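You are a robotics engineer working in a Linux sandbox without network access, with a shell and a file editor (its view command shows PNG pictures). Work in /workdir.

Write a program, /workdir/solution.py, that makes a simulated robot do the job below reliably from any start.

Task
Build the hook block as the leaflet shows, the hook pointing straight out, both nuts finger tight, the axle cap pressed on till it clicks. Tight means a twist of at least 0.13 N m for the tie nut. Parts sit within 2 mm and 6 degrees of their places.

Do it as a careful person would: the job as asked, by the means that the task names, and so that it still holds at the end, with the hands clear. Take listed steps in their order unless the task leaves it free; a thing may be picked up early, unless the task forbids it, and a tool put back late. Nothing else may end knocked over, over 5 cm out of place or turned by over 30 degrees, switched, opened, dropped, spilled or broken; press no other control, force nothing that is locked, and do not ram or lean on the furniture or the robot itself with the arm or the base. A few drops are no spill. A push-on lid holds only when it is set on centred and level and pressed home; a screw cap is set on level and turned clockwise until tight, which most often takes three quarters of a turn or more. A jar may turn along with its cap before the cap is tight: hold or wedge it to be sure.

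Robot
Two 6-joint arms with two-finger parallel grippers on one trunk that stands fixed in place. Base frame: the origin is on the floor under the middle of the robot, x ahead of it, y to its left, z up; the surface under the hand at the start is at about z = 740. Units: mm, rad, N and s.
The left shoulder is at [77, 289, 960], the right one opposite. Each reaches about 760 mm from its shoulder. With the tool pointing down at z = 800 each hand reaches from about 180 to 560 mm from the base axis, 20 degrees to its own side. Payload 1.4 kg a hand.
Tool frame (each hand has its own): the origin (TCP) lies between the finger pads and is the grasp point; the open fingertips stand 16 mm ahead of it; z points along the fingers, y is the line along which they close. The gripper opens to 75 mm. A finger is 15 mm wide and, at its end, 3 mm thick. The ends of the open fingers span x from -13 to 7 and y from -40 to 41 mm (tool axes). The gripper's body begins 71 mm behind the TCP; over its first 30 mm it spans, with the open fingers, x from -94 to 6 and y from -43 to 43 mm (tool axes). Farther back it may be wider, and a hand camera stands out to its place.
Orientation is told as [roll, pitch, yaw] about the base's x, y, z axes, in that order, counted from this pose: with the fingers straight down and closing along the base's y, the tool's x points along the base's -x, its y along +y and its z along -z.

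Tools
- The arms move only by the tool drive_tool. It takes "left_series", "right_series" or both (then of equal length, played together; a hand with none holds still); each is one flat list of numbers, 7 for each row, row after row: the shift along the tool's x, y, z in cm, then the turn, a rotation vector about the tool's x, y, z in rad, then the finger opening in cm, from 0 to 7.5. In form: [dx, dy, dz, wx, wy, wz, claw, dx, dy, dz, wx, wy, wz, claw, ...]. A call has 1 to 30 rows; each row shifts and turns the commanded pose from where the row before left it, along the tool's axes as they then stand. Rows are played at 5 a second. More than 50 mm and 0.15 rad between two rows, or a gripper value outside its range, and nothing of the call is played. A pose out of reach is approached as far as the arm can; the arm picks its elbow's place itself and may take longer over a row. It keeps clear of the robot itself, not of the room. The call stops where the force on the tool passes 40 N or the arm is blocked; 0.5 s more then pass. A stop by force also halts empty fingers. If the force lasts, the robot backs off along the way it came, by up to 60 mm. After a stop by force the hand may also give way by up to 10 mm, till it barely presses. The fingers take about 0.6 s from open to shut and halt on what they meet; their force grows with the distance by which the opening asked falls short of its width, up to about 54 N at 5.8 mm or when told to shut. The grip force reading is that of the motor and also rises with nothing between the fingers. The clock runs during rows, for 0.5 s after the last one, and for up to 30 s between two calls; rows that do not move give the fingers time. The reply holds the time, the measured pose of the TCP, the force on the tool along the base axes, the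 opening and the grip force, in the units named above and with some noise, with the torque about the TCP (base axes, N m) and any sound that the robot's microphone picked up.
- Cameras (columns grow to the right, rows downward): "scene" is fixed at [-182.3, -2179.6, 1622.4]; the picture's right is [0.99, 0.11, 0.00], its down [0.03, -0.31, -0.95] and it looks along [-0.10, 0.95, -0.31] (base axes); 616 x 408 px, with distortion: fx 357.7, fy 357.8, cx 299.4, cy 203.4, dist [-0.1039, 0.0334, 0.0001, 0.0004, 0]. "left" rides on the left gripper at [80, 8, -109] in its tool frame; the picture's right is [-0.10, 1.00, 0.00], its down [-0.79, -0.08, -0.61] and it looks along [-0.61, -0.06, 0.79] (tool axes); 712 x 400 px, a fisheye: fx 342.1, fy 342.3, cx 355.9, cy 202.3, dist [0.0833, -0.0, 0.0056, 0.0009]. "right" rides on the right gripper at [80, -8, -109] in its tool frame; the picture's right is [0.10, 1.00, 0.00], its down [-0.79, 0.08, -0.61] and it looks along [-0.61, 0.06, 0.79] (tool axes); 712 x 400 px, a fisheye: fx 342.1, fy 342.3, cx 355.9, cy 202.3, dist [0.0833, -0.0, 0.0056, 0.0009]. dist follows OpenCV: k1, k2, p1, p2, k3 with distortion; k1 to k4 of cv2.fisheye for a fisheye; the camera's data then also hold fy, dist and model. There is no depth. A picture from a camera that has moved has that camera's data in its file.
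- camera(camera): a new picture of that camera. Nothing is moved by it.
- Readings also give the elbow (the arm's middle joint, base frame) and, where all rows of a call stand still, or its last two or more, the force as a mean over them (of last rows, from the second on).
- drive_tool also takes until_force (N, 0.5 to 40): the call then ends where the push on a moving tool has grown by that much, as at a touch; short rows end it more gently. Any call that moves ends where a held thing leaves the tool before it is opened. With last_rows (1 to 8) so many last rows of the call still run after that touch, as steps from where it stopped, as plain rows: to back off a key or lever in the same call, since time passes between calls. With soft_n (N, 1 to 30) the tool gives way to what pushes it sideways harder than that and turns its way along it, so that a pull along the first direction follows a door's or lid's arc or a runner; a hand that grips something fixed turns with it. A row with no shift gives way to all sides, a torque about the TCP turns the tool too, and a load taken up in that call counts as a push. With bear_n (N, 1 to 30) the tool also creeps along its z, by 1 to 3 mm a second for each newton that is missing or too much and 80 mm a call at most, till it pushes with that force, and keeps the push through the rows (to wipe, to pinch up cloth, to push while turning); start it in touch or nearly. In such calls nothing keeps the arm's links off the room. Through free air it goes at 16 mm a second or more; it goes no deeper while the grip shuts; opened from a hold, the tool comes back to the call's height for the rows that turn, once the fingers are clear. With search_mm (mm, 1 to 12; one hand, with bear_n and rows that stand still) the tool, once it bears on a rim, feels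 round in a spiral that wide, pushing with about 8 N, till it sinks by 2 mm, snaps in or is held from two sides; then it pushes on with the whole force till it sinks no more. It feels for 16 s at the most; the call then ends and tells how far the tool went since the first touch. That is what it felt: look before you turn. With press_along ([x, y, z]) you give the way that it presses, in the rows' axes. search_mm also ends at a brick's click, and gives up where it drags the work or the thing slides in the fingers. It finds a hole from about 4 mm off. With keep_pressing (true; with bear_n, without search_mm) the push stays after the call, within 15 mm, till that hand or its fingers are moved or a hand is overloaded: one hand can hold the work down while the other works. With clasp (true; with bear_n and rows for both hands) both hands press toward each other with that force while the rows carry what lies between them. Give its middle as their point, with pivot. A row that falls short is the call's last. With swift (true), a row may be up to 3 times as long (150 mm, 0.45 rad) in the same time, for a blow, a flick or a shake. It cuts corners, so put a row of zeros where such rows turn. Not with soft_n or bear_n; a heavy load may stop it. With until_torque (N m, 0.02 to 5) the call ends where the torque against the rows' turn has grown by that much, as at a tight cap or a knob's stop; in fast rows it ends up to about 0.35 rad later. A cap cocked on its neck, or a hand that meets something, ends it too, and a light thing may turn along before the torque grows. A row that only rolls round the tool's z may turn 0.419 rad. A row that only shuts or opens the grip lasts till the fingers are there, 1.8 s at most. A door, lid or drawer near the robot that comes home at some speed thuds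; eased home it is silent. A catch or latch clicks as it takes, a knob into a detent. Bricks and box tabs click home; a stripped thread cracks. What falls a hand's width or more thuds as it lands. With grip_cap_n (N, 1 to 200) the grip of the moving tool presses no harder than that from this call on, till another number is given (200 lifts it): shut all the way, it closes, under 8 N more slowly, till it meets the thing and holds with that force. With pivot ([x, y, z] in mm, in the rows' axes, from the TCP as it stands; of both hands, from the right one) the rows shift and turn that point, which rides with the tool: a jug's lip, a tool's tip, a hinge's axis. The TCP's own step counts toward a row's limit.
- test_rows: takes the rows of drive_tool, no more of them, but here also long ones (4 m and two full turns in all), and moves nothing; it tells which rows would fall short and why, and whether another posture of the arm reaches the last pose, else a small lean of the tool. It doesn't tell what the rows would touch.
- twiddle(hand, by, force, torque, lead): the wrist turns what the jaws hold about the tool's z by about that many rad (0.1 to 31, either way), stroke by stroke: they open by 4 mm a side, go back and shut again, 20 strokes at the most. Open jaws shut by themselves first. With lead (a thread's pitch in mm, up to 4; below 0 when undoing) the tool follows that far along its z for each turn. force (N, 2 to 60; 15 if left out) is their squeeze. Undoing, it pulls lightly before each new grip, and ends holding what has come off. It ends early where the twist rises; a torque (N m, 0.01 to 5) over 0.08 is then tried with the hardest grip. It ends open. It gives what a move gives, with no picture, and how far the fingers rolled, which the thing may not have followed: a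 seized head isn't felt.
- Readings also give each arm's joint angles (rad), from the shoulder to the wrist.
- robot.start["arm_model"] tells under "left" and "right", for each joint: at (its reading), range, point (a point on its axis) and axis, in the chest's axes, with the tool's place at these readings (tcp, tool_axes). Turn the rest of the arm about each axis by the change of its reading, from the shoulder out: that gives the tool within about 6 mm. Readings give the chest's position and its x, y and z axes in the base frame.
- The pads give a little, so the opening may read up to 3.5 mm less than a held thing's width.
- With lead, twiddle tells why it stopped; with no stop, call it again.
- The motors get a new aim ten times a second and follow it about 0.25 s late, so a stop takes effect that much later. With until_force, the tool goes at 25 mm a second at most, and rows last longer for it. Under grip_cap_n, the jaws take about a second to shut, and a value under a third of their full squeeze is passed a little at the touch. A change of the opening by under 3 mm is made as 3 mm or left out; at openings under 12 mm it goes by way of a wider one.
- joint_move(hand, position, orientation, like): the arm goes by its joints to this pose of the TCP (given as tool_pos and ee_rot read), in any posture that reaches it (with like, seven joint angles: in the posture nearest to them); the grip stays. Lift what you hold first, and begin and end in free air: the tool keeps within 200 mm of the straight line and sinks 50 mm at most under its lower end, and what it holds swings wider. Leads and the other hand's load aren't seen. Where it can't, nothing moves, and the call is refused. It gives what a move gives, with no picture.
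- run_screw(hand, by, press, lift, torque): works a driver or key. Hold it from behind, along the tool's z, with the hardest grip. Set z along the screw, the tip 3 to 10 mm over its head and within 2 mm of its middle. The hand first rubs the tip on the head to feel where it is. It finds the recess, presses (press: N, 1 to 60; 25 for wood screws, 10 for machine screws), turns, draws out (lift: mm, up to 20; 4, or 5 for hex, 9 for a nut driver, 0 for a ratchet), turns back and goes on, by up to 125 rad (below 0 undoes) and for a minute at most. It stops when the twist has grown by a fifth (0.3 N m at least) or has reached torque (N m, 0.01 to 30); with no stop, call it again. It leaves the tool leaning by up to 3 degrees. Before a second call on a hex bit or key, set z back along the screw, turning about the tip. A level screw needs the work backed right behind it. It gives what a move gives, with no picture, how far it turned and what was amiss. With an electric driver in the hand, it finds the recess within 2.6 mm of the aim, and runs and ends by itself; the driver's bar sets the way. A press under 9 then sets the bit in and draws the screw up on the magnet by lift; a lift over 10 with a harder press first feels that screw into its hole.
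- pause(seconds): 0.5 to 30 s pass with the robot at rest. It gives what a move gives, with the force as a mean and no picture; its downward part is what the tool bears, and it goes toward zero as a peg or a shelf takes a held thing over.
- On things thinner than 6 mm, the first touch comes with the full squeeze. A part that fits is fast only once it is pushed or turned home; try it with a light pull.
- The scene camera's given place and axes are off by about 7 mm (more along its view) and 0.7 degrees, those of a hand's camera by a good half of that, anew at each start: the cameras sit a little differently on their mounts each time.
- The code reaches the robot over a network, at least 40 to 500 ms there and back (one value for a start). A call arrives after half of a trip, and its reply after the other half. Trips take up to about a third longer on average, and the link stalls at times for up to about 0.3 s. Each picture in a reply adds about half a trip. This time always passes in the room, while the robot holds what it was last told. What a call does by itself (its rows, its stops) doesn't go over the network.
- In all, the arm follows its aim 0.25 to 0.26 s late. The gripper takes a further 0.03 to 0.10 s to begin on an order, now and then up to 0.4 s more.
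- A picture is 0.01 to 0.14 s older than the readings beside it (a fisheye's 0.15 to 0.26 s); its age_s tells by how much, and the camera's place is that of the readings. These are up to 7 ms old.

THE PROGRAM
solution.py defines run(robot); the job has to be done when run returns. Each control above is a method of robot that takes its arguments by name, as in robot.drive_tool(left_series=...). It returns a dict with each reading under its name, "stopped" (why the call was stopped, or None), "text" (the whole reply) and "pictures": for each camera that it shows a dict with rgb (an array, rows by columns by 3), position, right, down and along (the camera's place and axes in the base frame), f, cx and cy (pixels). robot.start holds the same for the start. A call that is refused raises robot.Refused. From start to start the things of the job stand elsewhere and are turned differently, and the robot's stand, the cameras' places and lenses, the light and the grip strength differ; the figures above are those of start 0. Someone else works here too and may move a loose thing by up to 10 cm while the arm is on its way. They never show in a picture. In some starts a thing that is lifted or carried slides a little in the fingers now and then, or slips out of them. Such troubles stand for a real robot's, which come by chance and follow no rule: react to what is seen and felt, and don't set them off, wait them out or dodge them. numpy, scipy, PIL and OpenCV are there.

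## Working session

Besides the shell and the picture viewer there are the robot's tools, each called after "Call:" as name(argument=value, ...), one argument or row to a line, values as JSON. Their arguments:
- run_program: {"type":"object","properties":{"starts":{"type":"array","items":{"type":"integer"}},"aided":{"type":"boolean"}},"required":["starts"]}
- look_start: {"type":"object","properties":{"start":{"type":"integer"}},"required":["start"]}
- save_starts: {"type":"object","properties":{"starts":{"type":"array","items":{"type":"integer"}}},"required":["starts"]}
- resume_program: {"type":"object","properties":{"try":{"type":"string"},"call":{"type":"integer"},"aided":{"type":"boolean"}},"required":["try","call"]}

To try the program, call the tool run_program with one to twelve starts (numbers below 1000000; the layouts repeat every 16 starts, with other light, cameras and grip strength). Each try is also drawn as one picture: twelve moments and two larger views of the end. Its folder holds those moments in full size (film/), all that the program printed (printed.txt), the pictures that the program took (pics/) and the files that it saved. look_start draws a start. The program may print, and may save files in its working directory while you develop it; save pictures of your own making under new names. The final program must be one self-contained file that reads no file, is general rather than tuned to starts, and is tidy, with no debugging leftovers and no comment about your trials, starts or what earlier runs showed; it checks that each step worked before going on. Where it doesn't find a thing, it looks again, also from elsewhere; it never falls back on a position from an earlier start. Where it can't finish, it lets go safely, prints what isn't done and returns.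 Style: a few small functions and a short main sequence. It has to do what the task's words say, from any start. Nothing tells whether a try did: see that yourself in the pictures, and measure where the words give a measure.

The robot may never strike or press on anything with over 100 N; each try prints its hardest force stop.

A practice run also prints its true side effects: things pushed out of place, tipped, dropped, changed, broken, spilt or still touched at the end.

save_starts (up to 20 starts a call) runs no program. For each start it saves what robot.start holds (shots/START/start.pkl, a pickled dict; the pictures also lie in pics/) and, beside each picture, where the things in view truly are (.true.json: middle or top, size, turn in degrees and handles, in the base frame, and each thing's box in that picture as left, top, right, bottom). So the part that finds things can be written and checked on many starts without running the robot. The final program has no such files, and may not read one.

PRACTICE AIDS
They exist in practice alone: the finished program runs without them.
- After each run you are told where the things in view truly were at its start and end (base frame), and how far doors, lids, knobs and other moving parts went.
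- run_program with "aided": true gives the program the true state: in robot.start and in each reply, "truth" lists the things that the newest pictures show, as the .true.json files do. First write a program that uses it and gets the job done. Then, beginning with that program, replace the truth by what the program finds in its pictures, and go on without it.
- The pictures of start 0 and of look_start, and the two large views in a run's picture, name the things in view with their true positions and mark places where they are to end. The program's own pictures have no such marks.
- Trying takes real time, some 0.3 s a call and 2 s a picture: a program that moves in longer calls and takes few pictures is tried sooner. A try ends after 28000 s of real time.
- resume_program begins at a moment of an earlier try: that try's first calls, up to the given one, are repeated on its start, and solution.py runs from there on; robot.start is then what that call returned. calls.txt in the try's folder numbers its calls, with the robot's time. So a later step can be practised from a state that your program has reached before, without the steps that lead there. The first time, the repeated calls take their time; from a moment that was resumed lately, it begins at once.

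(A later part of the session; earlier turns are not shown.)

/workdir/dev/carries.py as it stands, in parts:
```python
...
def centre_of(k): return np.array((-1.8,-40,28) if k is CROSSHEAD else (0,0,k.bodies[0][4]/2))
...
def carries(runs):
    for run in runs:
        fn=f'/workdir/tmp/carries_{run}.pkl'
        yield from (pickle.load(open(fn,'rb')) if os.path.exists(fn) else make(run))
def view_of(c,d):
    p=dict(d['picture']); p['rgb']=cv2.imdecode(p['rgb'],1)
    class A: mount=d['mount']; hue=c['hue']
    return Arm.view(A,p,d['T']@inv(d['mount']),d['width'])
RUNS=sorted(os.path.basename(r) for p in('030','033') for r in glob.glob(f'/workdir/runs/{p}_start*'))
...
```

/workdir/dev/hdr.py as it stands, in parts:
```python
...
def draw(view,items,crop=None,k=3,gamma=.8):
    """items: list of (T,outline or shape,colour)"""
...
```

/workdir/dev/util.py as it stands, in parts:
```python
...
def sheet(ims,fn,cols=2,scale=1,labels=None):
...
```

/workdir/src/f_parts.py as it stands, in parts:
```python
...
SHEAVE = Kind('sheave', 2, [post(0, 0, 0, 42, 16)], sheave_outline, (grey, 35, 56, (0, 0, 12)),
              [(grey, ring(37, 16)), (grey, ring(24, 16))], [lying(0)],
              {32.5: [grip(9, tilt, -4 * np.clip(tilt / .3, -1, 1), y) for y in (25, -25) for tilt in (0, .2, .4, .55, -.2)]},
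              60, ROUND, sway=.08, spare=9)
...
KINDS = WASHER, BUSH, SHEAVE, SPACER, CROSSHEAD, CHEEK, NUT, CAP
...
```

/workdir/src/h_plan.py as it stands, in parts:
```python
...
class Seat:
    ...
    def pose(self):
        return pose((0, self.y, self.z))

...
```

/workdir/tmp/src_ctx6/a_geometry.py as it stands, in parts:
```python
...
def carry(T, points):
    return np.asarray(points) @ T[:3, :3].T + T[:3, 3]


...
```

```bash
cd /workdir && cat src/h_*.py src/i_*.py src/j_*.py
```

```text
# ---------------------------------------------------------------- planning

TABLE = (pose((0, 0, -52)), 2000, 2000, 0, 50)
HOVER = 55.0
RELAY = 6.0
WRIST, CAMERA = (-44, 0, -200, 1), (80, 0, -109, 1)


@functools.cache
def hand_points(openings):
    """Points on the underside of the hand, with the fingers at these openings."""
    slices = finger_slices()
    layers = [a + (b - a) * share for a, b in zip(slices, slices[1:]) for share in (0, .25, .5, .75)]
    finger = np.vstack([np.linspace(layer[k], layer[k + 2], int((layer[2, 0] - layer[0, 0]) / 10) + 2)
                        for layer in layers for k in (0, 1)])
    body = itertools.product(range(-94, 7, 10), range(-45, 46, 10), [-55])
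    back = [(x, y, z) for x, z in ((-94, -100), (-130, -130), (-130, -200)) for y in (-45, 0, 45)]
    camera = [(x, y, z) for x, z in ((60, -92), (73, -94), (86, -98), (94, -112), (102, -126), (102, -145))
              for y in range(-26, 27, 13)]
    return np.vstack([(finger + (0, opening / 2, 0)) * (1, side, 1) for opening in openings for side in (1, -1)]
                     + [*body, *back, *camera])


def crowding(tools, openings, solids):
    """A cost for how near the hand is to the solids at each tool pose; endless where it would hit one."""
    points = hand_points(openings) @ tools[:, :3, :3].swapaxes(1, 2) + tools[:, None, :3, 3] + (0, 0, 3)
    cost = np.zeros(len(tools))
    for solid in solids:
        near = distance_to(solid, tools[:, :3, 3]) < 150
        room = distance_to(solid, points[near]).min(1)
        cost[near] += np.where(room < 1.5, np.inf, 2 * np.exp(-room / 4))
    return cost


def strain(arm, tools):
    """A cost for how awkward each tool pose, and one above it, is for the arm; endless out of reach."""
    q, reached = arm.solve([tools, raised(tools, 40)])
    spare = np.minimum(q - arm.range[:, 0], arm.range[:, 1] - q)
    cost = (np.exp(-spare / .1).sum(-1) + np.exp((.9 - q[..., 2]) / .2) + np.exp((q[..., 2] - 2.5) / .07)).mean(0)
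    for point, nearest in (WRIST, 265), (CAMERA, 178):
        cost += np.exp((nearest - (inv(arm.base) @ tools @ point)[:, 0]) / 15)
    cost += sum(10 * np.exp(-norm(q[0] - bad, axis=1) / .4) for bad in arm.failed)
    return np.where(reached.all(0), cost + 5 * (1 + tools[:, 2, 2]) + 5 * abs(tools[:, 2, 1]), np.inf)


def rate(arm, kind, poses, solids, held=False):
    """The cost of holding a part at each of these poses with each of its grips, or as it is held now."""
    grips, widths = (inv(arm.held)[None], [arm.span]) if held else (kind.grips, kind.widths)
    tools = poses.reshape(-1, 1, 4, 4) @ grips
    near = norm(tools[..., :3, 3] - carry(arm.base, arm.points[1]), axis=2) < 800
    cost = np.where(near & (tools[..., 2, 2] < -.4), 0., np.inf)
    if np.isfinite(cost).any():
        cost[cost == 0] = strain(arm, tools[cost == 0])
    for k, width in enumerate(widths):
        possible = np.isfinite(cost[:, k])
        if possible.any():
            cost[possible, k] += crowding(tools[possible, k], (width - 2, width + kind.spare), [TABLE, *solids])
    return cost.reshape(poses.shape[:-2] + (-1,))


@dataclasses.dataclass
class Seat:
    """A part's place in the block, and the height at which it enters its shaft or hole."""
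    kind: Kind
    y: float
    z: float
    mouth: float

    def pose(self):
        return pose((0, self.y, self.z))

    def holds(self, part):
        """Whether a part sits as deep and as level as it should; nuts and the cap are only set on."""
        slack = 3 if self.kind in (NUT, CAP) else 1
        return part.T[2, 3] < self.z + 1.7 * slack and norm(part.T[:2, 2]) < .06 * slack

    def releases(self):
        """The poses at which the part can be let go, and a cost for how far it then slides."""
        heights = np.unique(np.maximum(self.mouth - np.array([7, 15, 28, 42, 70]), self.z))
        poses = np.concatenate([raised(self.pose(), z - self.z) @ self.kind.alike for z in heights])
        return poses, (poses[:, 2, 3] - self.z) / 25


@dataclasses.dataclass
class Move:
    """An arm takes a part, with its tool at part.T @ reach, and carries it by a grip to a goal."""
    cost: float
    arm: Arm
    part: Part
    reach: np.ndarray
    grip: int
    goal: np.ndarray
    seats: bool


def free_places(kind, solids, middle):
    """Poses in which a part can be set down on the table, the nearest to a point first, each with its like poses."""
    grid = np.mgrid[-160:180:40, -340:350:40, 0:1].reshape(3, -1).T
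    grid = grid[norm(grid[:, :2] - middle[:2], axis=1).argsort()]
    turns = np.concatenate([ROUND[:24 // len(kind.alike):2] @ way for way in kind.ways[:kind.stands]])
    poses = (np.array([pose(place) for place in grid])[:, None] @ turns).reshape(-1, 4, 4)
    points = np.vstack([carry(T, rectangle(x, y, 0, z, ANY, 12)[:, :3]) for T, x, y, _, top in kind.bodies for z in (0, top)])
    points = (points @ poses[:, :3, :3].swapaxes(1, 2) + poses[:, None, :3, 3]) * (1, 1, 0)
    room = np.min([distance_to(solid, points + (0, 0, solid[0][2, 3])).min(1) for solid in solids], axis=0)
    return poses[room > 12][:18 * len(turns), None] @ kind.alike


def relays(bench, kind, puts):
    """Free places, and for each arm the cost of setting a part down there with each grip and going on from there."""
    places = free_places(kind, bench.solids(), carry(bench.arms[0].base, (380, 0, 0)))
    rates = {arm: rate(arm, kind, places, bench.solids()) for arm in bench.arms}
    carrying = {arm: puts[arm].min(0) for arm in bench.arms}
    for _ in range(3):
        onward = RELAY + np.min([(rates[arm].min(1) + carrying[arm]).min(1) for arm in bench.arms], axis=0)
        costs = {arm: (rates[arm] + onward[:, None, None]).reshape(-1, len(kind.grips)) for arm in bench.arms}
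        carrying = {arm: np.minimum(carrying[arm], costs[arm].min(0)) for arm in bench.arms}
    return places.reshape(-1, 4, 4), costs


def plan(bench, seat):
    """The best next move towards filling a seat: straight there, or to a free place for a better grip."""
    kind, (goals, slides) = seat.kind, seat.releases()
    puts = {arm: rate(arm, kind, goals, bench.solids(kind)) + slides[:, None] for arm in bench.arms}
    askew = 8 * norm(kind.holds[:, :2, 0] * (0, 1), axis=1, keepdims=True) * (kind is CHEEK)
    takes = {(arm, part): rate(arm, kind, part.T @ kind.holds, bench.solids(part)) + bench.awkward(arm, part) + askew
             for arm in bench.arms for part in bench.loose if part.kind is kind}

    def moves(goals, costs, seats):
        for (arm, part), take in takes.items():
            total = take.min(0) + costs[arm]
            goal, grip = np.unravel_index(total.argmin(), total.shape)
            reach = kind.holds[take[:, grip].argmin()] @ kind.grips[grip]
            yield Move(total.min(), arm, part, reach, grip, goals[goal], seats)

    best = min(moves(goals, puts, True), key=lambda move: move.cost)
    if best.cost > RELAY + 2 + min(take.min() for take in takes.values()):
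        best = min(best, *moves(*relays(bench, kind, puts), False), key=lambda move: move.cost)
    if not np.isfinite(best.cost):
        raise Trouble(f'the {kind.name} is out of reach')
    return best


def best_goal(bench, arm, goals, costs=0):
    """The goal that is the easiest to reach, as the part now lies in the fingers."""
    costs = costs + rate(arm, arm.kind, goals, bench.solids(), held=True)[:, 0]
    if not np.isfinite(costs.min()):
        raise Trouble(f'the {arm.kind.name} lies badly in the fingers')
    return goals[costs.argmin()]
# ---------------------------------------------------------------- the bench

class Bench:
    """The two arms and what is known of the things on the table."""

    def __init__(self, robot):
        self.arms = [Arm(robot, 'right'), Arm(robot, 'left')]
        self.busy = self.arms[1]
        self.fixtures, self.built, self.loose = [], [], []

    def survey(self):
        views = [view for arm in self.arms for view in calibrate(self.use(arm))]
        self.fixtures = find_leaflet(views)
        self.notice(views)
        self.fixtures += find_rests(views, self.solids())

    def use(self, arm):
        """Moves the other arm out of the way."""
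        if self.busy is not arm:
            self.busy.park()
            self.busy = arm
        return arm

    def block(self, without=None):
        return JIG_SOLIDS + [solid for part in self.built if part is not without for solid in part.solids()]

    def solids(self, without=None):
        """Everything on the table, but for a part or a kind of parts."""
        others = [part for part in self.loose if without not in (part, part.kind)]
        return self.block(without) + self.fixtures + [solid for part in others for solid in part.solids()]

    def awkward(self, arm, part):
        """A cost for taking this part now: washers that lie on things go first, then parts close to the block."""
        raised_washers = [other for other in self.loose if other.kind is WASHER and other.T[2, 3] > 3]
        if part.kind is WASHER:
            cost = 5 * (len(raised_washers) > 0) * (part not in raised_washers)
        else:
            cost = sum(20 * (distance_to(part.solids()[0], other.T[:3, 3]) < 19) for other in raised_washers)
        return cost + .3 * (arm is not self.busy) + min(3, norm(part.T[:2, 3] - (60, AXLE)) / 50)

    def notice(self, views, kinds=KINDS):
        """Brings the list of loose parts up to date with some views."""
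        solids = self.block() + self.fixtures[:1]
        placed = [Part(CHEEK, pose((0, 0, 8))), *self.built]
        found = [part for part in find_parts(views, solids, kinds) if not any(map(part.same_as, placed))]
        kept = [part for part in self.loose if not any(map(part.same_as, found)) and not gone(part, views, solids)]
        ranked = sorted(found + kept, key=lambda part: -part.score)
        left = {kind: kind.count - sum(part.kind is kind for part in self.built) for kind in KINDS}
        self.loose = [part for kind in KINDS for part in [part for part in ranked if part.kind is kind][:left[kind]]]

    def missing(self, kind):
        return kind.count - sum(part.kind is kind for part in self.built + self.loose)

    def search(self, kind):
        """Looks over the table, from ever new places, until all parts of this kind are known, or at least one."""
        for lift, yaw in (0, 0), (-60, .9), (-60, -.9):
            for arm in sorted(self.arms, key=lambda arm: arm is not self.busy):
                if not self.missing(kind):
                    return
                self.notice([self.use(arm).look() for _ in tour(self.use(arm), lift, yaw)])
            if any(part.kind is kind for part in self.loose):
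                return
        raise Trouble(f'no {kind.name} was found')
# ---------------------------------------------------------------- handling

def locate(bench, arm, part, search):
    """Corrects a loose part's pose from a close look, unless something hides it."""
    kind, view, solids = part.kind, arm.look(), bench.solids(part)
    seen = match(view, kind, part.T, spread(max(.015, kind.wobble / 2), .1, 5, 2.5), solids, search)
    if seen.score > .25:
        part.T = seen.T
    elif view.shows(carry(part.T, kind.marks[0][1]), solids).mean() > .7:
        arm.failed.append(arm.q)
        bench.loose.remove(part)
        bench.notice([view], [kind])
        raise Trouble(f'the {kind.name} is no longer in its place')


def reach_for(bench, arm, move):
    """Brings the open fingers round a part. Returns whether they stand on what it lies on."""
    arm.opening = OPEN
    arm.travel(raised(move.part.T @ move.reach, HOVER))
    locate(bench, arm, move.part, 16)
    arm.go(raised(move.part.T @ move.reach, 26), 2)
    locate(bench, arm, move.part, 6)
    arm.opening, tool = arm.span + move.part.kind.spare, move.part.T @ move.reach
    arm.go(raised(tool, 22))
    below = carry(raised(tool, -5), [(x, side * (arm.span / 2 + 2), TIP) for x in (-6, 4) for side in (1, -1)])
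    standing = min(distance_to(solid, below).min() for solid in [TABLE, *bench.solids(move.part)]) < 0
    arm.drive([arm.as_read(raised(tool, 3 * standing))], 6)
    if standing:
        arm.press(3)
    return standing


def take(bench, move):
    """Grips a part, measures how it lies in the fingers and lifts it."""
    arm, part, kind = bench.use(move.arm), move.part, move.part.kind
    arm.span, arm.grip = kind.widths[move.grip], kind.grips[move.grip]
    standing = reach_for(bench, arm, move)
    tool = part.T @ move.reach
    if norm(gap(arm.tool(), tool)[3:]) < 8:
        arm.jaws(0, kind.force)
    arm.kind = kind
    if not arm.holds():
        arm.failed.append(arm.q)
        let_go(arm)
        raise Trouble(f'the fingers missed the {kind.name}')
    offset = gap(arm.tool(), tool)[3:]
    flush = standing and abs(offset[2]) < 4 and abs(part.T[2, 2]) > .98
    guess = arm.tool() @ pose(offset * (1, 1, not flush) @ tool[:3, :3] * (1, 0, 1)) @ inv(arm.grip)
    T, arm.match, _ = arm.look().fit(kind.outline, guess, spread(.025, .04, 2.2, .35 if flush else 1.3), search=10)
    arm.held = arm.taken = inv(arm.tool()) @ (T if arm.match > .25 else guess)
    bench.loose.remove(part)
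    arm.shift((0, 0, 30), 10)


def watch(bench, arm):
    """Looks at the jig and at the held part, which may have sunk or swung in the fingers. Returns whether it is seen."""
    if not arm.holds():
        raise Trouble(f'the {arm.kind.name} left the fingers')
    view, outline, sway = arm.look(), arm.kind.outline, arm.kind.sway
    arm.learn(view, arm.q, bench.block() + arm.kind.solids(arm.load()))
    tool, pads = view.T @ inv(arm.mount), pose((0, 0, TIP - 4))
    lever = np.eye(6)
    lever[3:, :3] = np.cross(np.eye(3), (tool @ arm.taken - tool @ pads)[:3, 3]).T
    firm, loose = (lever @ spread(sway, .04, .15 + 5 * sway, sinking) @ lever.T for sinking in (.6, 3))
    T, seen, _ = view.fit(outline, tool @ arm.taken, firm, start=tool @ arm.held)
    swings = [pads @ pose(turn=k * sway * axis) @ inv(pads) for axis in np.eye(3)[:2] for k in range(-4, 5)]
    slid, better, _ = max((view.fit(outline, tool @ swing @ arm.taken, loose, search=15) for swing in swings),
                          key=lambda fit: fit[1])
    if better > max(.3, seen + (.08 if seen < .8 * arm.match else .2)):
        T, seen, arm.taken = slid, better, inv(tool) @ slid
    if seen > max(.2, .45 * arm.match):
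        arm.held = inv(tool) @ T
        return True
    return False


def align(bench, arm, goal):
    """Brings the held part to a pose. Raises Trouble if it has swung far in the fingers."""
    for tries in range(8):
        watch(bench, arm)
        if norm(rotvec(arm.grip @ arm.held)) > .19:
            raise Trouble(f'the {arm.kind.name} lies badly in the fingers')
        miss = gap(arm.load(), goal)
        if norm(miss[3:5]) < .45 + .15 * tries and abs(miss[5]) < 2.5 and norm(miss[:3]) < .02 + .004 * tries:
            return
        arm.go(goal @ inv(arm.held), .4)


def let_go(arm):
    arm.jaws(arm.span + arm.kind.spare)
    arm.kind = None
    arm.rise()


def set_down(bench, arm, wish=None):
    """Puts the held part down on a free place, the one wished for or else the easiest. The table sets it straight."""
    arm.held = inv(arm.grip)
    places = free_places(arm.kind, bench.solids(), arm.load()[:3, 3]).reshape(-1, 4, 4) if wish is None else wish[None]
    place = raised(best_goal(bench, arm, raised(places, 6)), -6)
    arm.travel(raised(place, 45) @ arm.grip)
    arm.drive([arm.as_read(raised(place, 6) @ arm.grip)], 8)
    arm.press(3)
    bench.loose.append(Part(arm.kind, place, .5))
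    let_go(arm)


def enter(bench, arm, seat):
    """Lowers the held part onto its shaft or into its hole. Returns whether it is in."""
    for radius, depth in (.7, arm.load()[2, 3] - seat.mouth + 3), (1.3, 0):
        arm.stir(radius, depth)
        arm.shift((0, 0, -4 if depth else -2), 2)
        seen, T = watch(bench, arm), arm.load()
        if not seen or T[2, 2] < .96 or norm(T[:2, 3] - (0, seat.y)) > 5:
            break
        if T[2, 3] < seat.mouth - 3.3:
            return True
    return False


def insert(bench, arm, seat):
    """Takes the held part to its seat, lowers it as far as the fingers can follow and lets go.

    Distances along the camera's line of sight are the least sure, so further tries aim a little off along it.
    """
    for bias in 0, 1.2, -1.2:
        goal = best_goal(bench, arm, *seat.releases())
        ahead = unit((goal @ inv(arm.held))[:3, 0] * (1, 1, 0))
        entry = pose(bias * ahead) @ raised(goal, seat.mouth - goal[2, 3])
        arm.travel(raised(entry, 20) @ inv(arm.held))
        align(bench, arm, raised(entry, 3.5))
        if enter(bench, arm, seat):
            arm.shift((0, 0, min(0, goal[2, 3] - arm.load()[2, 3])), 5, until_force=15)
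            return let_go(arm)
        arm.rise()
    arm.failed.append(arm.q)
    raise Trouble(f'the {seat.kind.name} did not go on')


def recover(bench, seat):
    """After trouble, sets down what the hand still holds. Returns whether the hand has lost a part."""
    arm = bench.busy
    arm.rise()
    if arm.holds():
        try:
            set_down(bench, arm)
        except Trouble:
            if arm.holds():
                raise
    lost, arm.kind = arm.kind is not None, None
    return lost


# ---------------------------------------------------------------- checking a seat

LEANS = [np.eye(4)] + [pose(turn=.22 * T[:3, 0]) for T in ROUND[::4]]


def on_shaft(view, seat, solids):
    """The part on a seat's shaft, at the height and with the lean that fit best."""
    kind, leaning = seat.kind, seat.kind in (WASHER, SHEAVE, CHEEK)
    turns = LEANS if leaning else ROUND[:4 if kind is NUT else 1]
    heights = np.arange(0, seat.mouth - seat.z + 2, 8 if kind is SHEAVE else 3)
    poses = np.array([raised(seat.pose(), z) @ turn for z in heights for turn in turns])
    likely = np.argsort(poses[:, 2, 3] / 500 - colour_match(view, kind, poses, solids))[:24]
    doubt = spread(.06 if leaning else .01, .15, 1 if kind is SHEAVE else .25, 3)
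    tries = [match(view, kind, poses[k], doubt, solids, 0) for k in {*range(len(turns)), *likely}]
    return max(tries, key=lambda part: part.score + .06 * seat.holds(part))


def inspect(bench, seat):
    """Looks at a seat, from other sides too if need be. Returns the part there, home or not, or else None."""
    arm = bench.busy
    arm.opening = OPEN
    for yaw in 0, .8, -.8:
        arm.travel(arm.drawn_in(hand_pose(0, seat.y, 140, yaw, .15) @ pose((15, 0, 0)))[0])
        view = arm.look()
        arm.learn(view, arm.q, bench.block() + seat.kind.solids(seat.pose()))
        part = on_shaft(view, seat, bench.block())
        if part.score > .27:
            return part
    return None


def touch(bench, part, seat, opening):
    """Sets the fingertips, opened so far along its lean, on the top of a part in the block. Returns the arm."""
    lean, top = part.T[:3, 2] * (1, 1, 0), part.T[2, 3] + part.kind.top
    grips = np.array([grip(top + 4 + norm(lean) * opening / 2, tilt) for tilt in TILTS])
    tools = (pose((0, seat.y, 0)) @ ROUND[:, None] @ grips).reshape(-1, 4, 4)
    others = [solid for solid in bench.solids(part) if solid[0][2, 3] + solid[4] > top + 4]
    room = crowding(raised(tools, -12), (opening,), others) + 25 * norm(np.cross(tools[:, :3, 1], lean), axis=1)
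    costs = {arm: strain(arm, tools) + room + .3 * (arm is not bench.busy) for arm in bench.arms}
    arm = bench.use(min(costs, key=lambda arm: costs[arm].min()))
    if not np.isfinite(costs[arm].min()):
        raise Trouble(f'there is no room to press on the {part.kind.name}')
    tool, arm.opening = tools[costs[arm].argmin()], opening
    arm.travel(raised(tool, max(20, STUD_TOP + TIP + 8 - tool[2, 3])))
    arm.learn(arm.look(), arm.q, bench.block() + part.solids())
    arm.go(tool, 1)
    arm.press(4, 12)
    return arm


def settle(bench, seat):
    """Checks that a part is on its seat, and pushes it home if it sticks. Returns it, or None if it is not there."""
    for force in 20, 26, 32, 32, None:
        part = inspect(bench, seat)
        if part is None or seat.holds(part):
            return part
        if force:
            arm = touch(bench, part, seat, min(44, 1.6 * part.kind.bodies[0][1]))
            arm.press(force / 2, 10)
            arm.press(force, 10)
            arm.rise()
    raise Trouble(f'the {seat.kind.name} sticks above its seat')
```

```bash
cd /workdir && cat src/k_*.py src/y_*.py; echo -------; cat dev/x7.py; echo ------; cat dev/devlib.py; echo -----; cat dev/summ.sh dev/step.sh dev/mk.sh dev/hdr.py dev/t_w2.py dev/show.py
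```

```text
# ---------------------------------------------------------------- nuts and cap

PITCH = 1.75
TWIST = .25


def plan_stroke(bench, nut):
    """The arm, the tool's first pose on the nut and the angle of the easiest clockwise stroke."""
    options = []
    for arm in bench.arms:
        costs = rate(arm, NUT, nut.T @ ROUND[::2], bench.solids(nut)) + 2 * (arm is not bench.busy)
        for steps in 2, 4:
            worst = np.max([np.roll(costs, k, 0) for k in range(steps + 1)], axis=0)[::2]
            flat, grip = np.unravel_index(worst.argmin(), worst.shape)
            options.append((worst.min() - steps / 2, arm, NUT.alike[flat] @ NUT.grips[grip], steps * np.pi / 6))
    cost, *stroke = min(options, key=lambda option: option[0])
    if not np.isfinite(cost):
        raise Trouble('a nut is out of reach')
    return stroke


def twist(arm, nut, angle, pace):
    """Turns the gripped nut clockwise till it resists. Returns by how much it turned."""
    axis, first = nut.T[:3, 3], arm.tool()
    way = arm.as_read(np.array([pose(axis - (0, 0, PITCH * turn / (2 * np.pi))) @ spin(-turn) @ pose(-axis) @ first
                                for turn in np.linspace(0, angle, int(angle / pace) + 2)]))
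    arm.drive(pose((arm.reading - way[0])[:3, 3]) @ way[1:], 41, until_torque=TWIST)
    turned = -rotvec(arm.tool() @ inv(first))[2]
    nut.T = raised(nut.T, -PITCH * turned / (2 * np.pi)) @ spin(-turned)
    return turned


def tighten(bench, nut, seat_height):
    """Runs a nut down its stud, stroke by stroke, till it sits on the cheek and twice withstands the twist."""
    for _ in range(60):
        arm, reach, angle = plan_stroke(bench, nut)
        bench.use(arm).opening = 36
        if norm(gap(arm.tool(), nut.T @ reach)[3:]) > 20:
            arm.travel(raised(nut.T @ reach, 20))
        arm.drive([arm.as_read(raised(nut.T @ reach, 6))], 40)
        arm.go(nut.T @ reach, 1)
        view = arm.look()
        arm.learn(view, arm.q, bench.block())
        T, edges, _ = view.fit(NUT.outline, nut.T, spread(.02, .15, .7, 1), search=4)
        if edges < .25:
            raise Trouble('a nut is no longer on its stud')
        nut.T = nudged(nut.T, gap(nut.T, T) * (0, 0, 1, 0, 0, 1))
        if norm(gap(arm.tool(), nut.T @ reach) * (20, 20, 20, 1, 1, 1)) > 1.5:
            arm.go(nut.T @ reach, 1)
        arm.jaws(0, 32)
        if nut.T[2, 3] > seat_height + 8.5:
            arm.press(3)
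        tight = (twist(arm, nut, angle, .14 if nut.T[2, 3] > seat_height + 2 else .09) < angle - .2
                 and nut.T[2, 3] < seat_height + 1.5 and twist(arm, nut, .5, .06) < .2 and arm.reply['stopped'])
        arm.jaws(36)
        if tight:
            return arm.rise()
    raise Trouble('a nut did not get tight')


def snap_on(bench, cap, seat):
    """Presses on the cap with shut fingers, ever harder, till it clicks."""
    arm = touch(bench, cap, seat, 0)
    for force in 8, 14, 20, 26, 32:
        arm.press(force, 10)
        if arm.heard('snap', 'click'):
            return arm.rise()
    raise Trouble('the axle cap did not click')


# ---------------------------------------------------------------- the job

SEATS = [Seat(WASHER, AXLE, 16, AXLE_TOP), Seat(BUSH, AXLE, 19, AXLE_TOP), Seat(SHEAVE, AXLE, 19, AXLE_TOP),
         Seat(WASHER, AXLE, 35, AXLE_TOP), Seat(BUSH, AXLE, 38, AXLE_TOP), Seat(SHEAVE, AXLE, 38, AXLE_TOP),
         Seat(WASHER, AXLE, 54, AXLE_TOP), *(Seat(SPACER, y, 16, STUD_TOP) for y in STUDS),
         Seat(CROSSHEAD, HOOK_HOLE, 8.5, CHEEK_TOP), Seat(CHEEK, 0, 58, STUD_TOP),
         *(Seat(NUT, y, 76, STUD_TOP) for y in STUDS), Seat(CAP, AXLE, 67.5, AXLE_TOP)]


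def fetch(bench, seat):
    """Takes a part to its seat, or a step nearer. Returns whether it may now be there."""
    move = plan(bench, seat)
    try:
        take(bench, move)
        if move.seats:
            insert(bench, move.arm, seat)
        else:
            set_down(bench, move.arm, move.goal)
        return move.seats
    except Trouble:
        return recover(bench, seat)


def fill(bench, seat):
    """Fetches parts for a seat till one is seen to sit there. Returns it."""
    for _ in range(8):
        bench.search(seat.kind)
        part = fetch(bench, seat) and settle(bench, seat)
        if part:
            return part
    raise Trouble(f'the {seat.kind.name} could not be put in its place')


def build(bench, seat):
    part = fill(bench, seat)
    part.T = seat.pose() @ spin(rotvec(part.T)[2])
    bench.built.append(part)
    if seat.kind is NUT:
        tighten(bench, part, 66)
    if seat.kind is CAP:
        snap_on(bench, part, seat)
-------
def run(robot):
    robot=Spy(robot)
    try:
        if RESUME: b=load_bench(robot,*RESUME); robot.n=int(open(f'/workdir/runs/{RESUME[0]}/trace.txt').read().split(f'CHECKPOINT {RESUME[1]} call ')[1].split()[0])
        else: b=Bench(robot); b.survey(); tr('LOOSE',[(p.kind.name,*p.T[:3,3].round().tolist(),round(float(p.score),2)) for p in b.loose])
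        save(b,len(b.built))
        for k,seat in list(enumerate(SEATS))[len(b.built):]:
            STEP[0]=seat.kind.name; tr('STEP',k,seat.kind.name,rss())
            build(b,seat); save(b,k+1)
        b.busy.park(); print('DONE')
    except Exception: traceback.print_exc(); tr(traceback.format_exc()[-300:])
    tr('cpu',time.process_time(),rss()); dump()
------
# ---- dev only
import sys, pickle, os, time, traceback, base64
np.set_printoptions(linewidth=200,suppress=True,precision=2)
DEG=np.array([57.3,57.3,57.3,1,1,1])
LOG=[]
class Spy:
    def __init__(s,robot): s.r=robot; s.start=robot.start; s.Refused=robot.Refused; s.n=0; s.truth=robot.start.get('truth'); s.npic=0
    def __getattr__(s,name):
        f=getattr(s.r,name)
        def call(**kw):
            rep=f(**kw); s.n+=1
            if 'truth' in rep: s.truth=rep['truth']
            if name=='camera': s.npic+=1
            if any('leant' in k for k in rep): tr('EVENT #%d'%s.n,[k for k in rep if 'leant' in k])
            if rep.get('heard') or 'left the tool' in str(rep.get('stopped')): tr('EVENT #%d'%s.n,rep.get('heard'),str(rep.get('stopped'))[:70])
            LOG.append(('call',s.n,name,kw,{k:v for k,v in rep.items() if k!='pictures'}))
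            return rep
        return call
_view=Arm.view
class Rec: pass
def _v(self,picture,tool,width):
    v=_view(self,picture,tool,width); r=v.rec=Rec(); r.picture=dict(picture,rgb=cv2.imencode('.png',picture['rgb'])[1])
    r.side=self.side; r.tool=tool; r.width=width; r.n=self.robot.n; r.truth=self.robot.truth; r.mount=self.mount; r.T0=v.T0=v.T.copy(); r.T=v.T; r.item=None; r.tag=sys._getframe(2).f_code.co_name+' '+STEP[0]
    VIEWS.append(r); return v
VIEWS=[]; Arm.view=_v
def dump(): pickle.dump((LOG,[r.__dict__ for r in VIEWS]),open('log.pkl','wb'))
def arm_state(a): return {k:v for k,v in a.__dict__.items() if k not in('robot','reply','kind')}
def true_of(robot,name,J):
    return [np.array(t['centre'])-J for t in robot.truth if t['name']==name]
def st(a,tag):
    r=a.reply; h=a.side
    print(tag,'tip',carry(a.tool(),(0,0,16)),'F',r[h+'_ft_force'],'M',r[h+'_wrist_torque'],'w',a.width,'g',r[h+'_finger_force'],(r['stopped'] or '')[28:90],r['time'],'#',a.robot.n)
def restore(robot,fn):
    arms=[]
    for s in pickle.load(open(fn,'rb')):
        a=Arm.__new__(Arm); a.__dict__.update(s); a.robot=robot; a.reply=robot.start
        if a.side+'_tool_pos' in robot.start: a.take(robot.start)
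        arms.append(a)
    return arms

STEP=['']; TR=open('trace.txt','w')
def tr(*a): print(*a,file=TR,flush=True)
def st(a,tag):
    r=a.reply; h=a.side
    tr(' ',tag,'#%d'%a.robot.n,'tip',carry(a.tool(),(0,0,16)).round(1),'load',a.load()[:3,3].round(1),'F',r[h+'_ft_force'],'w',a.width,(r['stopped'] or '')[28:90],r.get('heard',''))
def save(b,k):
    P=lambda L:[(KINDS.index(p.kind),p.T,p.score) for p in L]
    pickle.dump(([arm_state(a) for a in b.arms],b.arms.index(b.busy),b.fixtures,P(b.built),P(b.loose)),open(f'bench_{k}.pkl','wb')); tr('CHECKPOINT',k,'call',b.busy.robot.n)
def load_bench(robot,run,k):
    A,busy,F,B,L=pickle.load(open(f'/workdir/runs/{run}/bench_{k}.pkl','rb')); b=Bench.__new__(Bench); b.arms=[]
    for s in A:
        a=Arm.__new__(Arm); a.failed=[]; a.kind=None; a.hue=np.array([180.,150,113]); a.__dict__.update(s); a.robot=robot; a.reply=robot.start; b.arms.append(a)
        if a.side+'_tool_pos' in robot.start: a.take(robot.start)
    P=lambda L:[Part(KINDS[k],T,s) for k,T,s in L]
    b.busy=b.arms[busy]; b.fixtures=F; b.built=P(B); b.loose=P(L); return b
def wrap(owner,name,after):
    f=owner[name] if isinstance(owner,dict) else getattr(owner,name)
    def g(*a,**k):
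        r=f(*a,**k); after(r,*a,**k); return r
    if isinstance(owner,dict): owner[name]=g
    else: setattr(owner,name,g)
G=globals(); JIG=[None]
def truths(robot,kind):
    for t in robot.truth or []:
        if t['name']=='studded cheek': JIG[0]=np.array([*t['centre'][:2],740.])
    if JIG[0] is None or not robot.truth: return []
    key=kind.name.split()[-1]
    return [(np.array(t['centre'])-JIG[0],t['tilt'],t['yaw']) for t in robot.truth if (t['name'].split()[-1]==key or t['name'].split()[0]==key in('crosshead','spacer')) and t['name']!='studded cheek']
def nearest_truth(robot,kind,T):
    c=carry(T,(-1.8,-40,28) if kind is CROSSHEAD else (0,0,kind.bodies[0][4]/2)); L=truths(robot,kind)
    if not L: return ''
    p,tilt,yaw=min(L,key=lambda t:norm(t[0]-c)); return 'true-est %s tilt %d/%.0f'%((p-c).round(1),tilt,np.degrees(np.arccos(T[2,2].clip(-1,1))))
for name in('shift','press','jaws','stir'): wrap(Arm,name,lambda r,a,*x,name=name,**k:st(a,name+str(np.round(x[0],1))))
wrap(Arm,'learn',lambda r,a,v,*x:setattr(v.rec,'T',v.T) or STEP[0] and setattr(a,'last','jig %.2f %s'%(r,gap(v.T0,v.T)[3:].round(1))))
wrap(G,'plan',lambda m,b,s:tr(' plan',m.arm.side,'%.1f'%m.cost,'at',m.part.T[:3,3].round(),'tilts %.2f %.2f'%(np.arccos(-(m.part.T@m.reach)[2,2].clip(-1,1)),np.arccos(-(m.goal@m.part.kind.grips[m.grip])[2,2].clip(-1,1))),'goal',m.goal[:3,3].round(),'seats' if m.seats else 'RELAY'))
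wrap(G,'locate',lambda r,b,a,p,s:(setattr(VIEWS[-1],'item',(KINDS.index(p.kind),p.T)),tr('  locate #%d'%a.robot.n,p.T[:3,3].round(1),nearest_truth(a.robot,p.kind,p.T))))
def _watched(ok,b,a):
    T=a.load(); VIEWS[-1].item=(KINDS.index(a.kind),T); VIEWS[-1].tag=sys._getframe(2).f_code.co_name+' '+STEP[0]; slid=a.taken is not a.__dict__.get('was'); a.was=a.taken
    tr('  watch #%d'%a.robot.n,a.__dict__.pop('last',''),'at',T[:3,3].round(1),'lean',(T[:2,2]*57.3).round(1),'moved',(gap(a.first,a.held)*DEG).round().astype(int),'SLID' if slid else '','' if ok else 'UNSEEN',nearest_truth(a.robot,a.kind,T))
wrap(G,'watch',_watched)
def _took(r,b,m):
    a=m.arm; a.was=a.first=a.taken; v=VIEWS[-1]; T=v.tool@a.held; v.item=(KINDS.index(a.kind),T); v.grip=a.grip; v.held=a.held
    tr('  took #%d %.2f'%(v.n,a.match),'off',(gap(inv(a.grip),a.held)*DEG).round(1),'w',a.width,nearest_truth(a.robot,a.kind,T))
wrap(G,'take',_took)
wrap(G,'inspect',lambda p,b,s:(setattr(VIEWS[-1],'item',(KINDS.index(p.kind),p.T)),tr('  inspect #%d %.2f'%(b.busy.robot.n,p.score),(p.T[:3,3]-s.pose()[:3,3]).round(1),'lean',(p.T[:2,2]*57.3).round(1),'yaw %.1f'%(rotvec(p.T)[2]*57.3),nearest_truth(b.busy.robot,p.kind,s.pose()))) if p else tr('  inspect NONE'))
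wrap(G,'twist',lambda r,a,n,ang,pace:(setattr(VIEWS[-1],'item',(6,n.T@spin(r))),tr('  twist #%d %.2f/%.2f z %.1f'%(a.robot.n,r,ang,n.T[2,3]),a.side,'tilt %.2f'%np.arccos(-a.tool()[2,2].clip(-1,1)),'q6 %.2f'%a.q[5],a.reply[a.side+'_ft_force'],a.width,'STOP' if a.reply['stopped'] else '',nearest_truth(a.robot,NUT,n.T))))
wrap(Bench,'notice',lambda r,b,V,kinds=KINDS:STEP[0] and tr('  notice',len(V),[(p.kind.name,*p.T[:3,3].round().tolist(),round(float(p.score),2)) for p in b.loose if p.kind.name==STEP[0]]))
def _ti(self,*a): Exception.__init__(self,*a); tr('TROUBLE',*a)
Trouble.__init__=_ti
-----
#!/bin/sh
# summ.sh NNN : one compact line per step
cd /workdir; for r in runs/$1_start*; do echo "== $r"; python3 - $r <<'P'
import sys,re
out=''
for l in open(sys.argv[1]+'/trace.txt'):
    w=l.split()
    if not w: continue
    if w[0]=='STEP': out+=' | %s%s:'%(w[1],(w[2] if w[2]not in('drilled','axle') else w[3])[:3])
    elif w[0]=='plan': out+=' '+w[1][0].upper()+str(round(float(w[2])))+('' if w[-1]=='seats' else '-relay')
    elif w[0]=='inspect': out+=' i'+('NONE' if w[1]=='NONE' else w[2][1:]+'(%.0f)'%float(re.search(r'\[(.*?)\]',l)[1].split()[2]))
    elif w[0]=='TROUBLE': out+=' !!'+' '.join(w[1:])+'!!'
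    elif w[0]=='EVENT': out+=' <'+' '.join(w[1:])[:60]+'>'
    elif w[0]=='twist': out+='*' if 'STOP' in l else '.'
    elif w[0]=='notice': out+=' n'+w[1]
    elif w[0]=='cpu': out+=' '+l.strip()
    elif 'Error' in l: out+=' '+l.strip()
    elif w[0]=='watch': out+='s'*('SLID' in l)+'u'*('UNSEEN' in l)
    elif w[0].startswith('stir'): out+='@'
print(out)
P
done
#!/bin/sh
# step.sh RUN STEP [pattern]
awk -v k=$2 '/^STEP/{on=($2==k)} on' /workdir/runs/$1/trace.txt | grep -E "${3:-.}" | sed -E 's/ +/ /g; s/\[ /[/g; s/ \]/]/g' | cut -c1-${4:-170}
#!/bin/sh
# mk.sh dev/xN.py [run step]
cd /workdir; cat src/[a-y]_*.py dev/devlib.py $1 > solution.py
if [ -n "$2" ]; then echo "RESUME=('$2',$3)" >> solution.py; grep "CHECKPOINT $3 " runs/$2/trace.txt; else echo "RESUME=None" >> solution.py; fi
python3 -m py_compile solution.py
import sys,pickle,glob,time; sys.path.insert(0,'/workdir/dev')
for f in sorted(glob.glob('/workdir/src/[a-y]_*.py')): exec(compile(open(f).read(),f,'exec'))
from util import load,pics,sheet,camR
from base import ori
np.set_printoptions(linewidth=200,suppress=True,precision=2)
DEG=np.array([57.3,57.3,57.3,1,1,1])
def draw(view,items,crop=None,k=3,gamma=.8):
    """items: list of (T,outline or shape,colour)"""
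    im=(255*(view.rgb.clip(0,255)/255)**gamma).astype('u1'); pts=[]
    for T,o,col in items:
        if callable(o): o=o(carry(inv(T),view.T[:3,3]))
        pts.append((view.project(carry(T,o[:,:3])),col))
    if crop is None: x0,y0,x1,y1=0,0,712,400
    elif np.isscalar(crop):
        m=(pts[0][0].min(0)+pts[0][0].max(0))/2; x0=int(np.clip(m[0]-crop,0,712-2*crop));y0=int(np.clip(m[1]-crop,0,400-2*crop));x1=x0+2*crop;y1=y0+2*crop
    else: x0,y0,x1,y1=crop
    im=cv2.resize(im[y0:y1,x0:x1],None,fx=k,fy=k,interpolation=cv2.INTER_CUBIC)
    for uv,col in pts:
        for u,v in uv:
            if abs(u)<2000 and abs(v)<2000: cv2.circle(im,(int(((u-x0+.5)*k-.5)*16),int(((v-y0+.5)*k-.5)*16)),14,col,-1,cv2.LINE_AA,4)
    return im
def getlog(run):
    LOG,VS=pickle.load(open(f'/workdir/runs/{run}/log.pkl','rb')); out=[]
    hue_of={s:np.median([wood_colour(dict(rgb=cv2.imdecode(d['picture']['rgb'],1))) for d in [d for d in VS if d['side']==s][:9]] or [np.ones(3)],axis=0) for s in('left','right')}
    for d in VS:
        p=dict(d['picture']); p['rgb']=cv2.imdecode(p['rgb'],1)
        class A: mount=d['mount']; hue=hue_of[d['side']]
        v=Arm.view(A,p,d['T']@inv(d['mount']),d['width']); v.__dict__.update({k:d[k] for k in d if k not in('picture','T')}); v.picture=p; out.append(v)
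    return LOG,out
def getviews(run,filt):
    LOG,VS=pickle.load(open(f'/workdir/runs/{run}/log.pkl','rb'))
    hue_of={s:np.median([wood_colour(dict(rgb=cv2.imdecode(d['picture']['rgb'],1))) for d in [d for d in VS if d['side']==s][:9]] or [np.ones(3)],axis=0) for s in('left','right')}
    for d in VS:
        if not filt(d): continue
        p=dict(d['picture']); p['rgb']=cv2.imdecode(p['rgb'],1)
        class A: mount=d['mount']; hue=hue_of[d['side']]
        v=Arm.view(A,p,d['T']@inv(d['mount']),d['width']); v.__dict__.update({k:d[k] for k in d if k not in('picture','T')}); yield v
exec(open('/workdir/dev/carries.py').read().split("if __name__")[0])
from multiprocessing import Pool
def watch2(A,view):
    class B: block=lambda:[]
    A.look=lambda:view; A.learn=lambda *a:0; A.q=0; A.holds=lambda:True; A.mount=view.mount; A.load=lambda:view.T@inv(view.mount)@A.held; was=A.taken
    ok=watch(B,A); return A.load(),ok*A.match,A.match,A.taken is not was
def one(c):
    k=KINDS[c['kind']]; V=c['views']
    class A: kind=k
    d=V[0]; v=view_of(c,d); v.mount=d['mount']; tool=d['T']@inv(d['mount']); taken=c['taken']
    z=[(d['truth']['at']-carry(d['T']@inv(d['mount'])@taken,centre_of(k)))[2] for d in V[1:4] if d['tag'] in('align','insert') and d['truth'] and d['truth']['tilt']%180<5]
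    small=k in(WASHER,BUSH,NUT,CAP)
    if small and not z: return None
    T=tool@taken
    if small: T=raised(T,np.median(z))
    T0=T
    T,A.match,_=v.fit(k.outline,T,spread(.025 if small or k is SPACER else .06,.04,2.2,.35 if small else 1.3),search=10)
    A.taken=A.held=inv(tool)@(T if A.match>.25 else T0); out=[]; name=c['run'][1:3]+c['run'][9:]; ims=[]
    if (name,d['n']) in SHOW: ims.append((f'{name} {d["n"]} ref {A.match:.2f}',draw(v,[(T,k.outline,(255,0,255))],crop=CROP,k=198/CROP)))
    for d in V[1:]:
        v=view_of(c,d); v.mount=d['mount']; T,s0,s1,use=watch2(A,v)
        if (name,d['n']) in SHOW: ims.append((f'{name} {d["n"]} {s0:.2f} {s1:.2f}',draw(v,[(T,k.outline,(255,0,255))],crop=CROP,k=198/CROP)))
        if d['truth']:
            x=d['truth']['at']-carry(T,centre_of(k)); h=unit(v.T[:3,2]*(1,1,0)); tt=min(d['truth']['tilt'],180-d['truth']['tilt'])
            out.append((d['tag'][0],d['n'],-x@h,x@np.cross((0,0,1),h),x[2],tt,np.degrees(np.arccos(abs(T[2,2]).clip(0,1))),s0/A.match,s1/A.match,use))
    return k.name,c['run'][1:3]+c['run'][9:],A.match,out,ims
cv2.setNumThreads(1); SHOW=eval(sys.argv[2]) if len(sys.argv)>2 else []; CROP=int(sys.argv[3]) if len(sys.argv)>3 else 55
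K=eval(sys.argv[1]); C=sorted([c for c in carries(RUNS) if KINDS[c['kind']] in K],key=lambda c:c['kind'])
R=[r for r in Pool(2).map(one,C) if r]
for k in K:
    S=[r for r in R if r[0]==k.name]; E=np.array([np.median([o[2:5] for o in r[3] if o[0] in'ai'][:3],0) for r in S if any(o[0] in 'ai' for o in r[3])])
    print(k.name,len(E),'mean',E.mean(0),'sd',E.std(0),'ref match',np.percentile([r[2] for r in S],[0,20,50]),'ratio air',np.percentile([o[7] for r in S for o in r[3] if o[0] in 'a'],[0,5,20,50]),'enter',np.percentile([o[7] for r in S for o in r[3] if o[0] in 'e'] or [0],[0,20,50]))
    for r in S:
        B=[o for o in r[3] if o[0]!='s' and (np.hypot(o[2],o[3])>(1.4 if o[0]!='e' else 3) or abs(o[5]-o[6])>4 or o[9] or o[7]<.55)]
        if B: print('   ',r[1],'%.2f'%r[2],len(r[3]),' '.join('%s%d(%.1f,%.1f,%.1f %d/%.0f %.2f %.2f%s)'%(*o[:9],'*'*int(o[9])) for o in B[:3]))
I=[i for r in R for i in r[4]]
if I: sheet([i for _,i in I],'tmp/a.png',4,labels=[l for l,_ in I])
# show.py 'run,run' 'filter on t,n' [slice] [crop]
exec(open('/workdir/dev/hdr.py').read())
W=[]
for r in sys.argv[1].split(','):
    W+=[(r,v) for v in getviews(r,lambda d:eval(sys.argv[2],dict(t=d['tag'],n=d['n'],d=d,s=int(r.split('start')[1]))))]
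if len(sys.argv)>3: W=eval('W['+sys.argv[3]+']')
c=int(sys.argv[4]) if len(sys.argv)>4 else 66; ims=[]
for r,v in W:
    it=getattr(v,'item',None)
    ims.append(draw(v,[(it[1],KINDS[it[0]].outline,(255,0,255))][:1 if len(sys.argv)<6 else 1],crop=c,k=396/2/c) if it and c else draw(v,[],crop=(156,0,556,400),k=.99))
sheet(ims,'tmp/a.png',4,labels=[f'{r[-2:]} {v.n} {v.tag}' for r,v in W])
```

```bash
cd /workdir && cat dev/carries.py; time python3 dev/t_w2.py "[SHEAVE]" 2>&1 | cut -c1-220
```

```text
# builds tmp/carries_RUN.pkl : list of carries, each a dict(kind, taken, views=[rec dicts])
exec(open('/workdir/dev/hdr.py').read())
import os
def centre_of(k): return np.array((-1.8,-40,28) if k is CROSSHEAD else (0,0,k.bodies[0][4]/2))
def is_kind(t,k):
    key=k.name.split()[-1]; return (t['name'].split()[-1]==key or t['name'].split()[0]==key in('crosshead','spacer')) and t['name']!='studded cheek'
def make(run):
    LOG,VS=pickle.load(open(f'/workdir/runs/{run}/log.pkl','rb')); J=None; out=[]; cur=None; loc=None
    hue={s:np.median([wood_colour(dict(rgb=cv2.imdecode(d['picture']['rgb'],1))) for d in [d for d in VS if d['side']==s][:9]],axis=0) for s in('left','right')}
    for d in VS:
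        for t in d['truth'] or []:
            if t['name']=='studded cheek' and J is None: J=np.array([*t['centre'][:2],740.])
        tag=d['tag'].split()[0]
        if tag=='locate': loc=d; cur=None; continue
        if d['item'] is None or tag not in('take','insert','align','set_down','enter') : continue
        k=KINDS[d['item'][0]]; tool=d['T']@inv(d['mount'])
        if cur is None:
            if tag!='take' or loc is None or loc['item'] is None: continue
            c=(loc['item'][1]@k.holds[:,None]@k.grips).reshape(-1,4,4); low=raised(tool,-30)
            e=[norm(gap(x,low)*(60,60,60,1,1,.5)) for x in c]; g=np.argmin(e)%len(k.grips)
            cur=dict(run=run,kind=d['item'][0],taken=inv(k.grips[g]),span=k.widths[g],views=[],hue=hue[d['side']]); out.append(cur)
        c=carry(d['item'][1],centre_of(k)); L=[t for t in d['truth'] if is_kind(t,k) and norm(t['centre']-J-c)<30]
        t=min(L,key=lambda t:norm(t['centre']-J-c)) if L else None
        cur['views'].append(dict(d,truth=t and dict(t,at=t['centre']-J),tag=tag))
    pickle.dump(out,open(f'/workdir/tmp/carries_{run}.pkl','wb')); return out
def carries(runs):
    for run in runs:
        fn=f'/workdir/tmp/carries_{run}.pkl'
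        yield from (pickle.load(open(fn,'rb')) if os.path.exists(fn) else make(run))
def view_of(c,d):
    p=dict(d['picture']); p['rgb']=cv2.imdecode(p['rgb'],1)
    class A: mount=d['mount']; hue=c['hue']
    return Arm.view(A,p,d['T']@inv(d['mount']),d['width'])
RUNS=sorted(os.path.basename(r) for p in('030','033') for r in glob.glob(f'/workdir/runs/{p}_start*'))
if __name__=='__main__':
    C=sorted(carries(RUNS),key=lambda c:c['kind'])
    for c in C:
        k=KINDS[c['kind']]; o=[]; last=None
        for d in c['views']:
            if not d['truth']: continue
            tool=d['T']@inv(d['mount']); T=tool@c['taken']
            e=carry(inv(tool),d['truth']['at'])-carry(c['taken'],centre_of(k)); tt=d['truth']['tilt']; tt=min(tt,180-tt); te=np.degrees(np.arccos(abs(T[2,2]).clip(0,1)))
            cur=np.r_[e[0],e[2],(tt-te)/1.5]
            if last is None and abs(cur).max()>2.5 or last is not None and abs(cur-last).max()>2.5: o.append('%s%d(%.0f,%.0f,%d/%.0f,w%.0f)'%(d['tag'][0],d['n'],e[0],e[2],tt,te,d['width']))
            last=cur
        if o: print(k.name[:6],c['run'][1:3]+c['run'][9:],'tilt %.1f'%np.arccos(-c['taken'][2,2].clip(-1,1)),len(c['views']),*o[:5])
    print({k.name:sum(KINDS[c['kind']] is k for c in C) for k in KINDS})
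sheave 20 mean [ 0.62 -0.06 -0.78] sd [1.73 0.4  1.67] ref match [0.08 0.51 0.63] ratio air [0. 0. 1. 1.] enter [0. 0. 1.]
    307 0.69 3 i207(1.7,0.2,-0.2 0/0 1.00 1.00)
    333 0.08 4 a197(4.0,-0.5,-4.9 6/1 0.00 1.00) a202(4.3,-1.4,-5.3 5/0 0.00 1.00) a207(3.9,-0.8,-5.1 5/0 0.00 1.00)
    334 0.20 3 a244(4.2,0.8,-4.0 1/3 0.00 1.00) a249(4.8,1.4,-3.8 0/3 0.00 1.00) e252(4.6,0.3,-4.4 0/3 0.00 1.00)
    338 0.12 4 a210(5.8,0.2,-5.1 10/2 0.00 1.00) a215(5.5,0.8,-4.7 8/0 0.00 1.00) a220(5.4,0.6,-5.6 8/0 0.00 1.00)
real	0m13.172s
user	0m21.941s
sys	0m0.271s
```

```bash
cd /workdir && python3 - <<'E'
exec(open('/workdir/dev/carries.py').read().split("if __name__")[0])
ims=[];lab=[]
for c in carries(RUNS):
    k=KINDS[c['kind']]
    if k is not SHEAVE: continue
    name=c['run'][1:3]+c['run'][9:]
    t=np.arccos(-c['taken'][2,2].clip(-1,1))
    print(name,'tilt %.2f'%t,[d['n'] for d in c['views']][:3],'w',c['views'][0]['width'])
    if t>.3 or len(ims)<1:
        for d in c['views'][:2]:
            v=view_of(c,d); T=d['T']@inv(d['mount'])@c['taken']
            if d['truth']: T=pose(d['truth']['at']-carry(T,centre_of(k)))@T
            ims.append(draw(v,[(T,k.outline,(255,0,255))],crop=130,k=1.5)); lab.append(f"{name} {d['n']} {t:.2f}")
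sheet(ims[:12],'tmp/a.png',4,labels=lab[:12])
E
```

```text
301 tilt 0.00 [105, 107, 112] w 30.3
3011 tilt 0.00 [113, 115, 118] w 30.4
3011 tilt 0.20 [212, 214, 219] w 31.2
3013 tilt 0.00 [186, 188, 193] w 31.1
3013 tilt 0.00 [333, 336, 341] w 30.5
305 tilt 0.00 [143, 146, 151] w 31.0
305 tilt 0.00 [247, 249, 254] w 31.3
307 tilt 0.00 [200, 202, 204] w 31.5
307 tilt 0.00 [383, 385, 390] w 31.3
3311 tilt 0.00 [116, 118, 123] w 31.2
3311 tilt 0.20 [202, 205, 210] w 31.2
332 tilt 0.00 [112, 115, 120] w 30.4
332 tilt 0.40 [246, 249, 254] w 31.3
333 tilt 0.55 [195, 197, 202] w 28.8
334 tilt 0.40 [104] w 30.9
334 tilt 0.40 [134, 136, 141] w 30.8
334 tilt 0.55 [242, 244, 249] w 28.8
337 tilt 0.00 [103, 105, 110] w 31.5
337 tilt 0.00 [186, 188, 193] w 31.3
338 tilt 0.40 [117, 119, 124] w 31.2
338 tilt 0.40 [207, 210, 215] w 28.8
```

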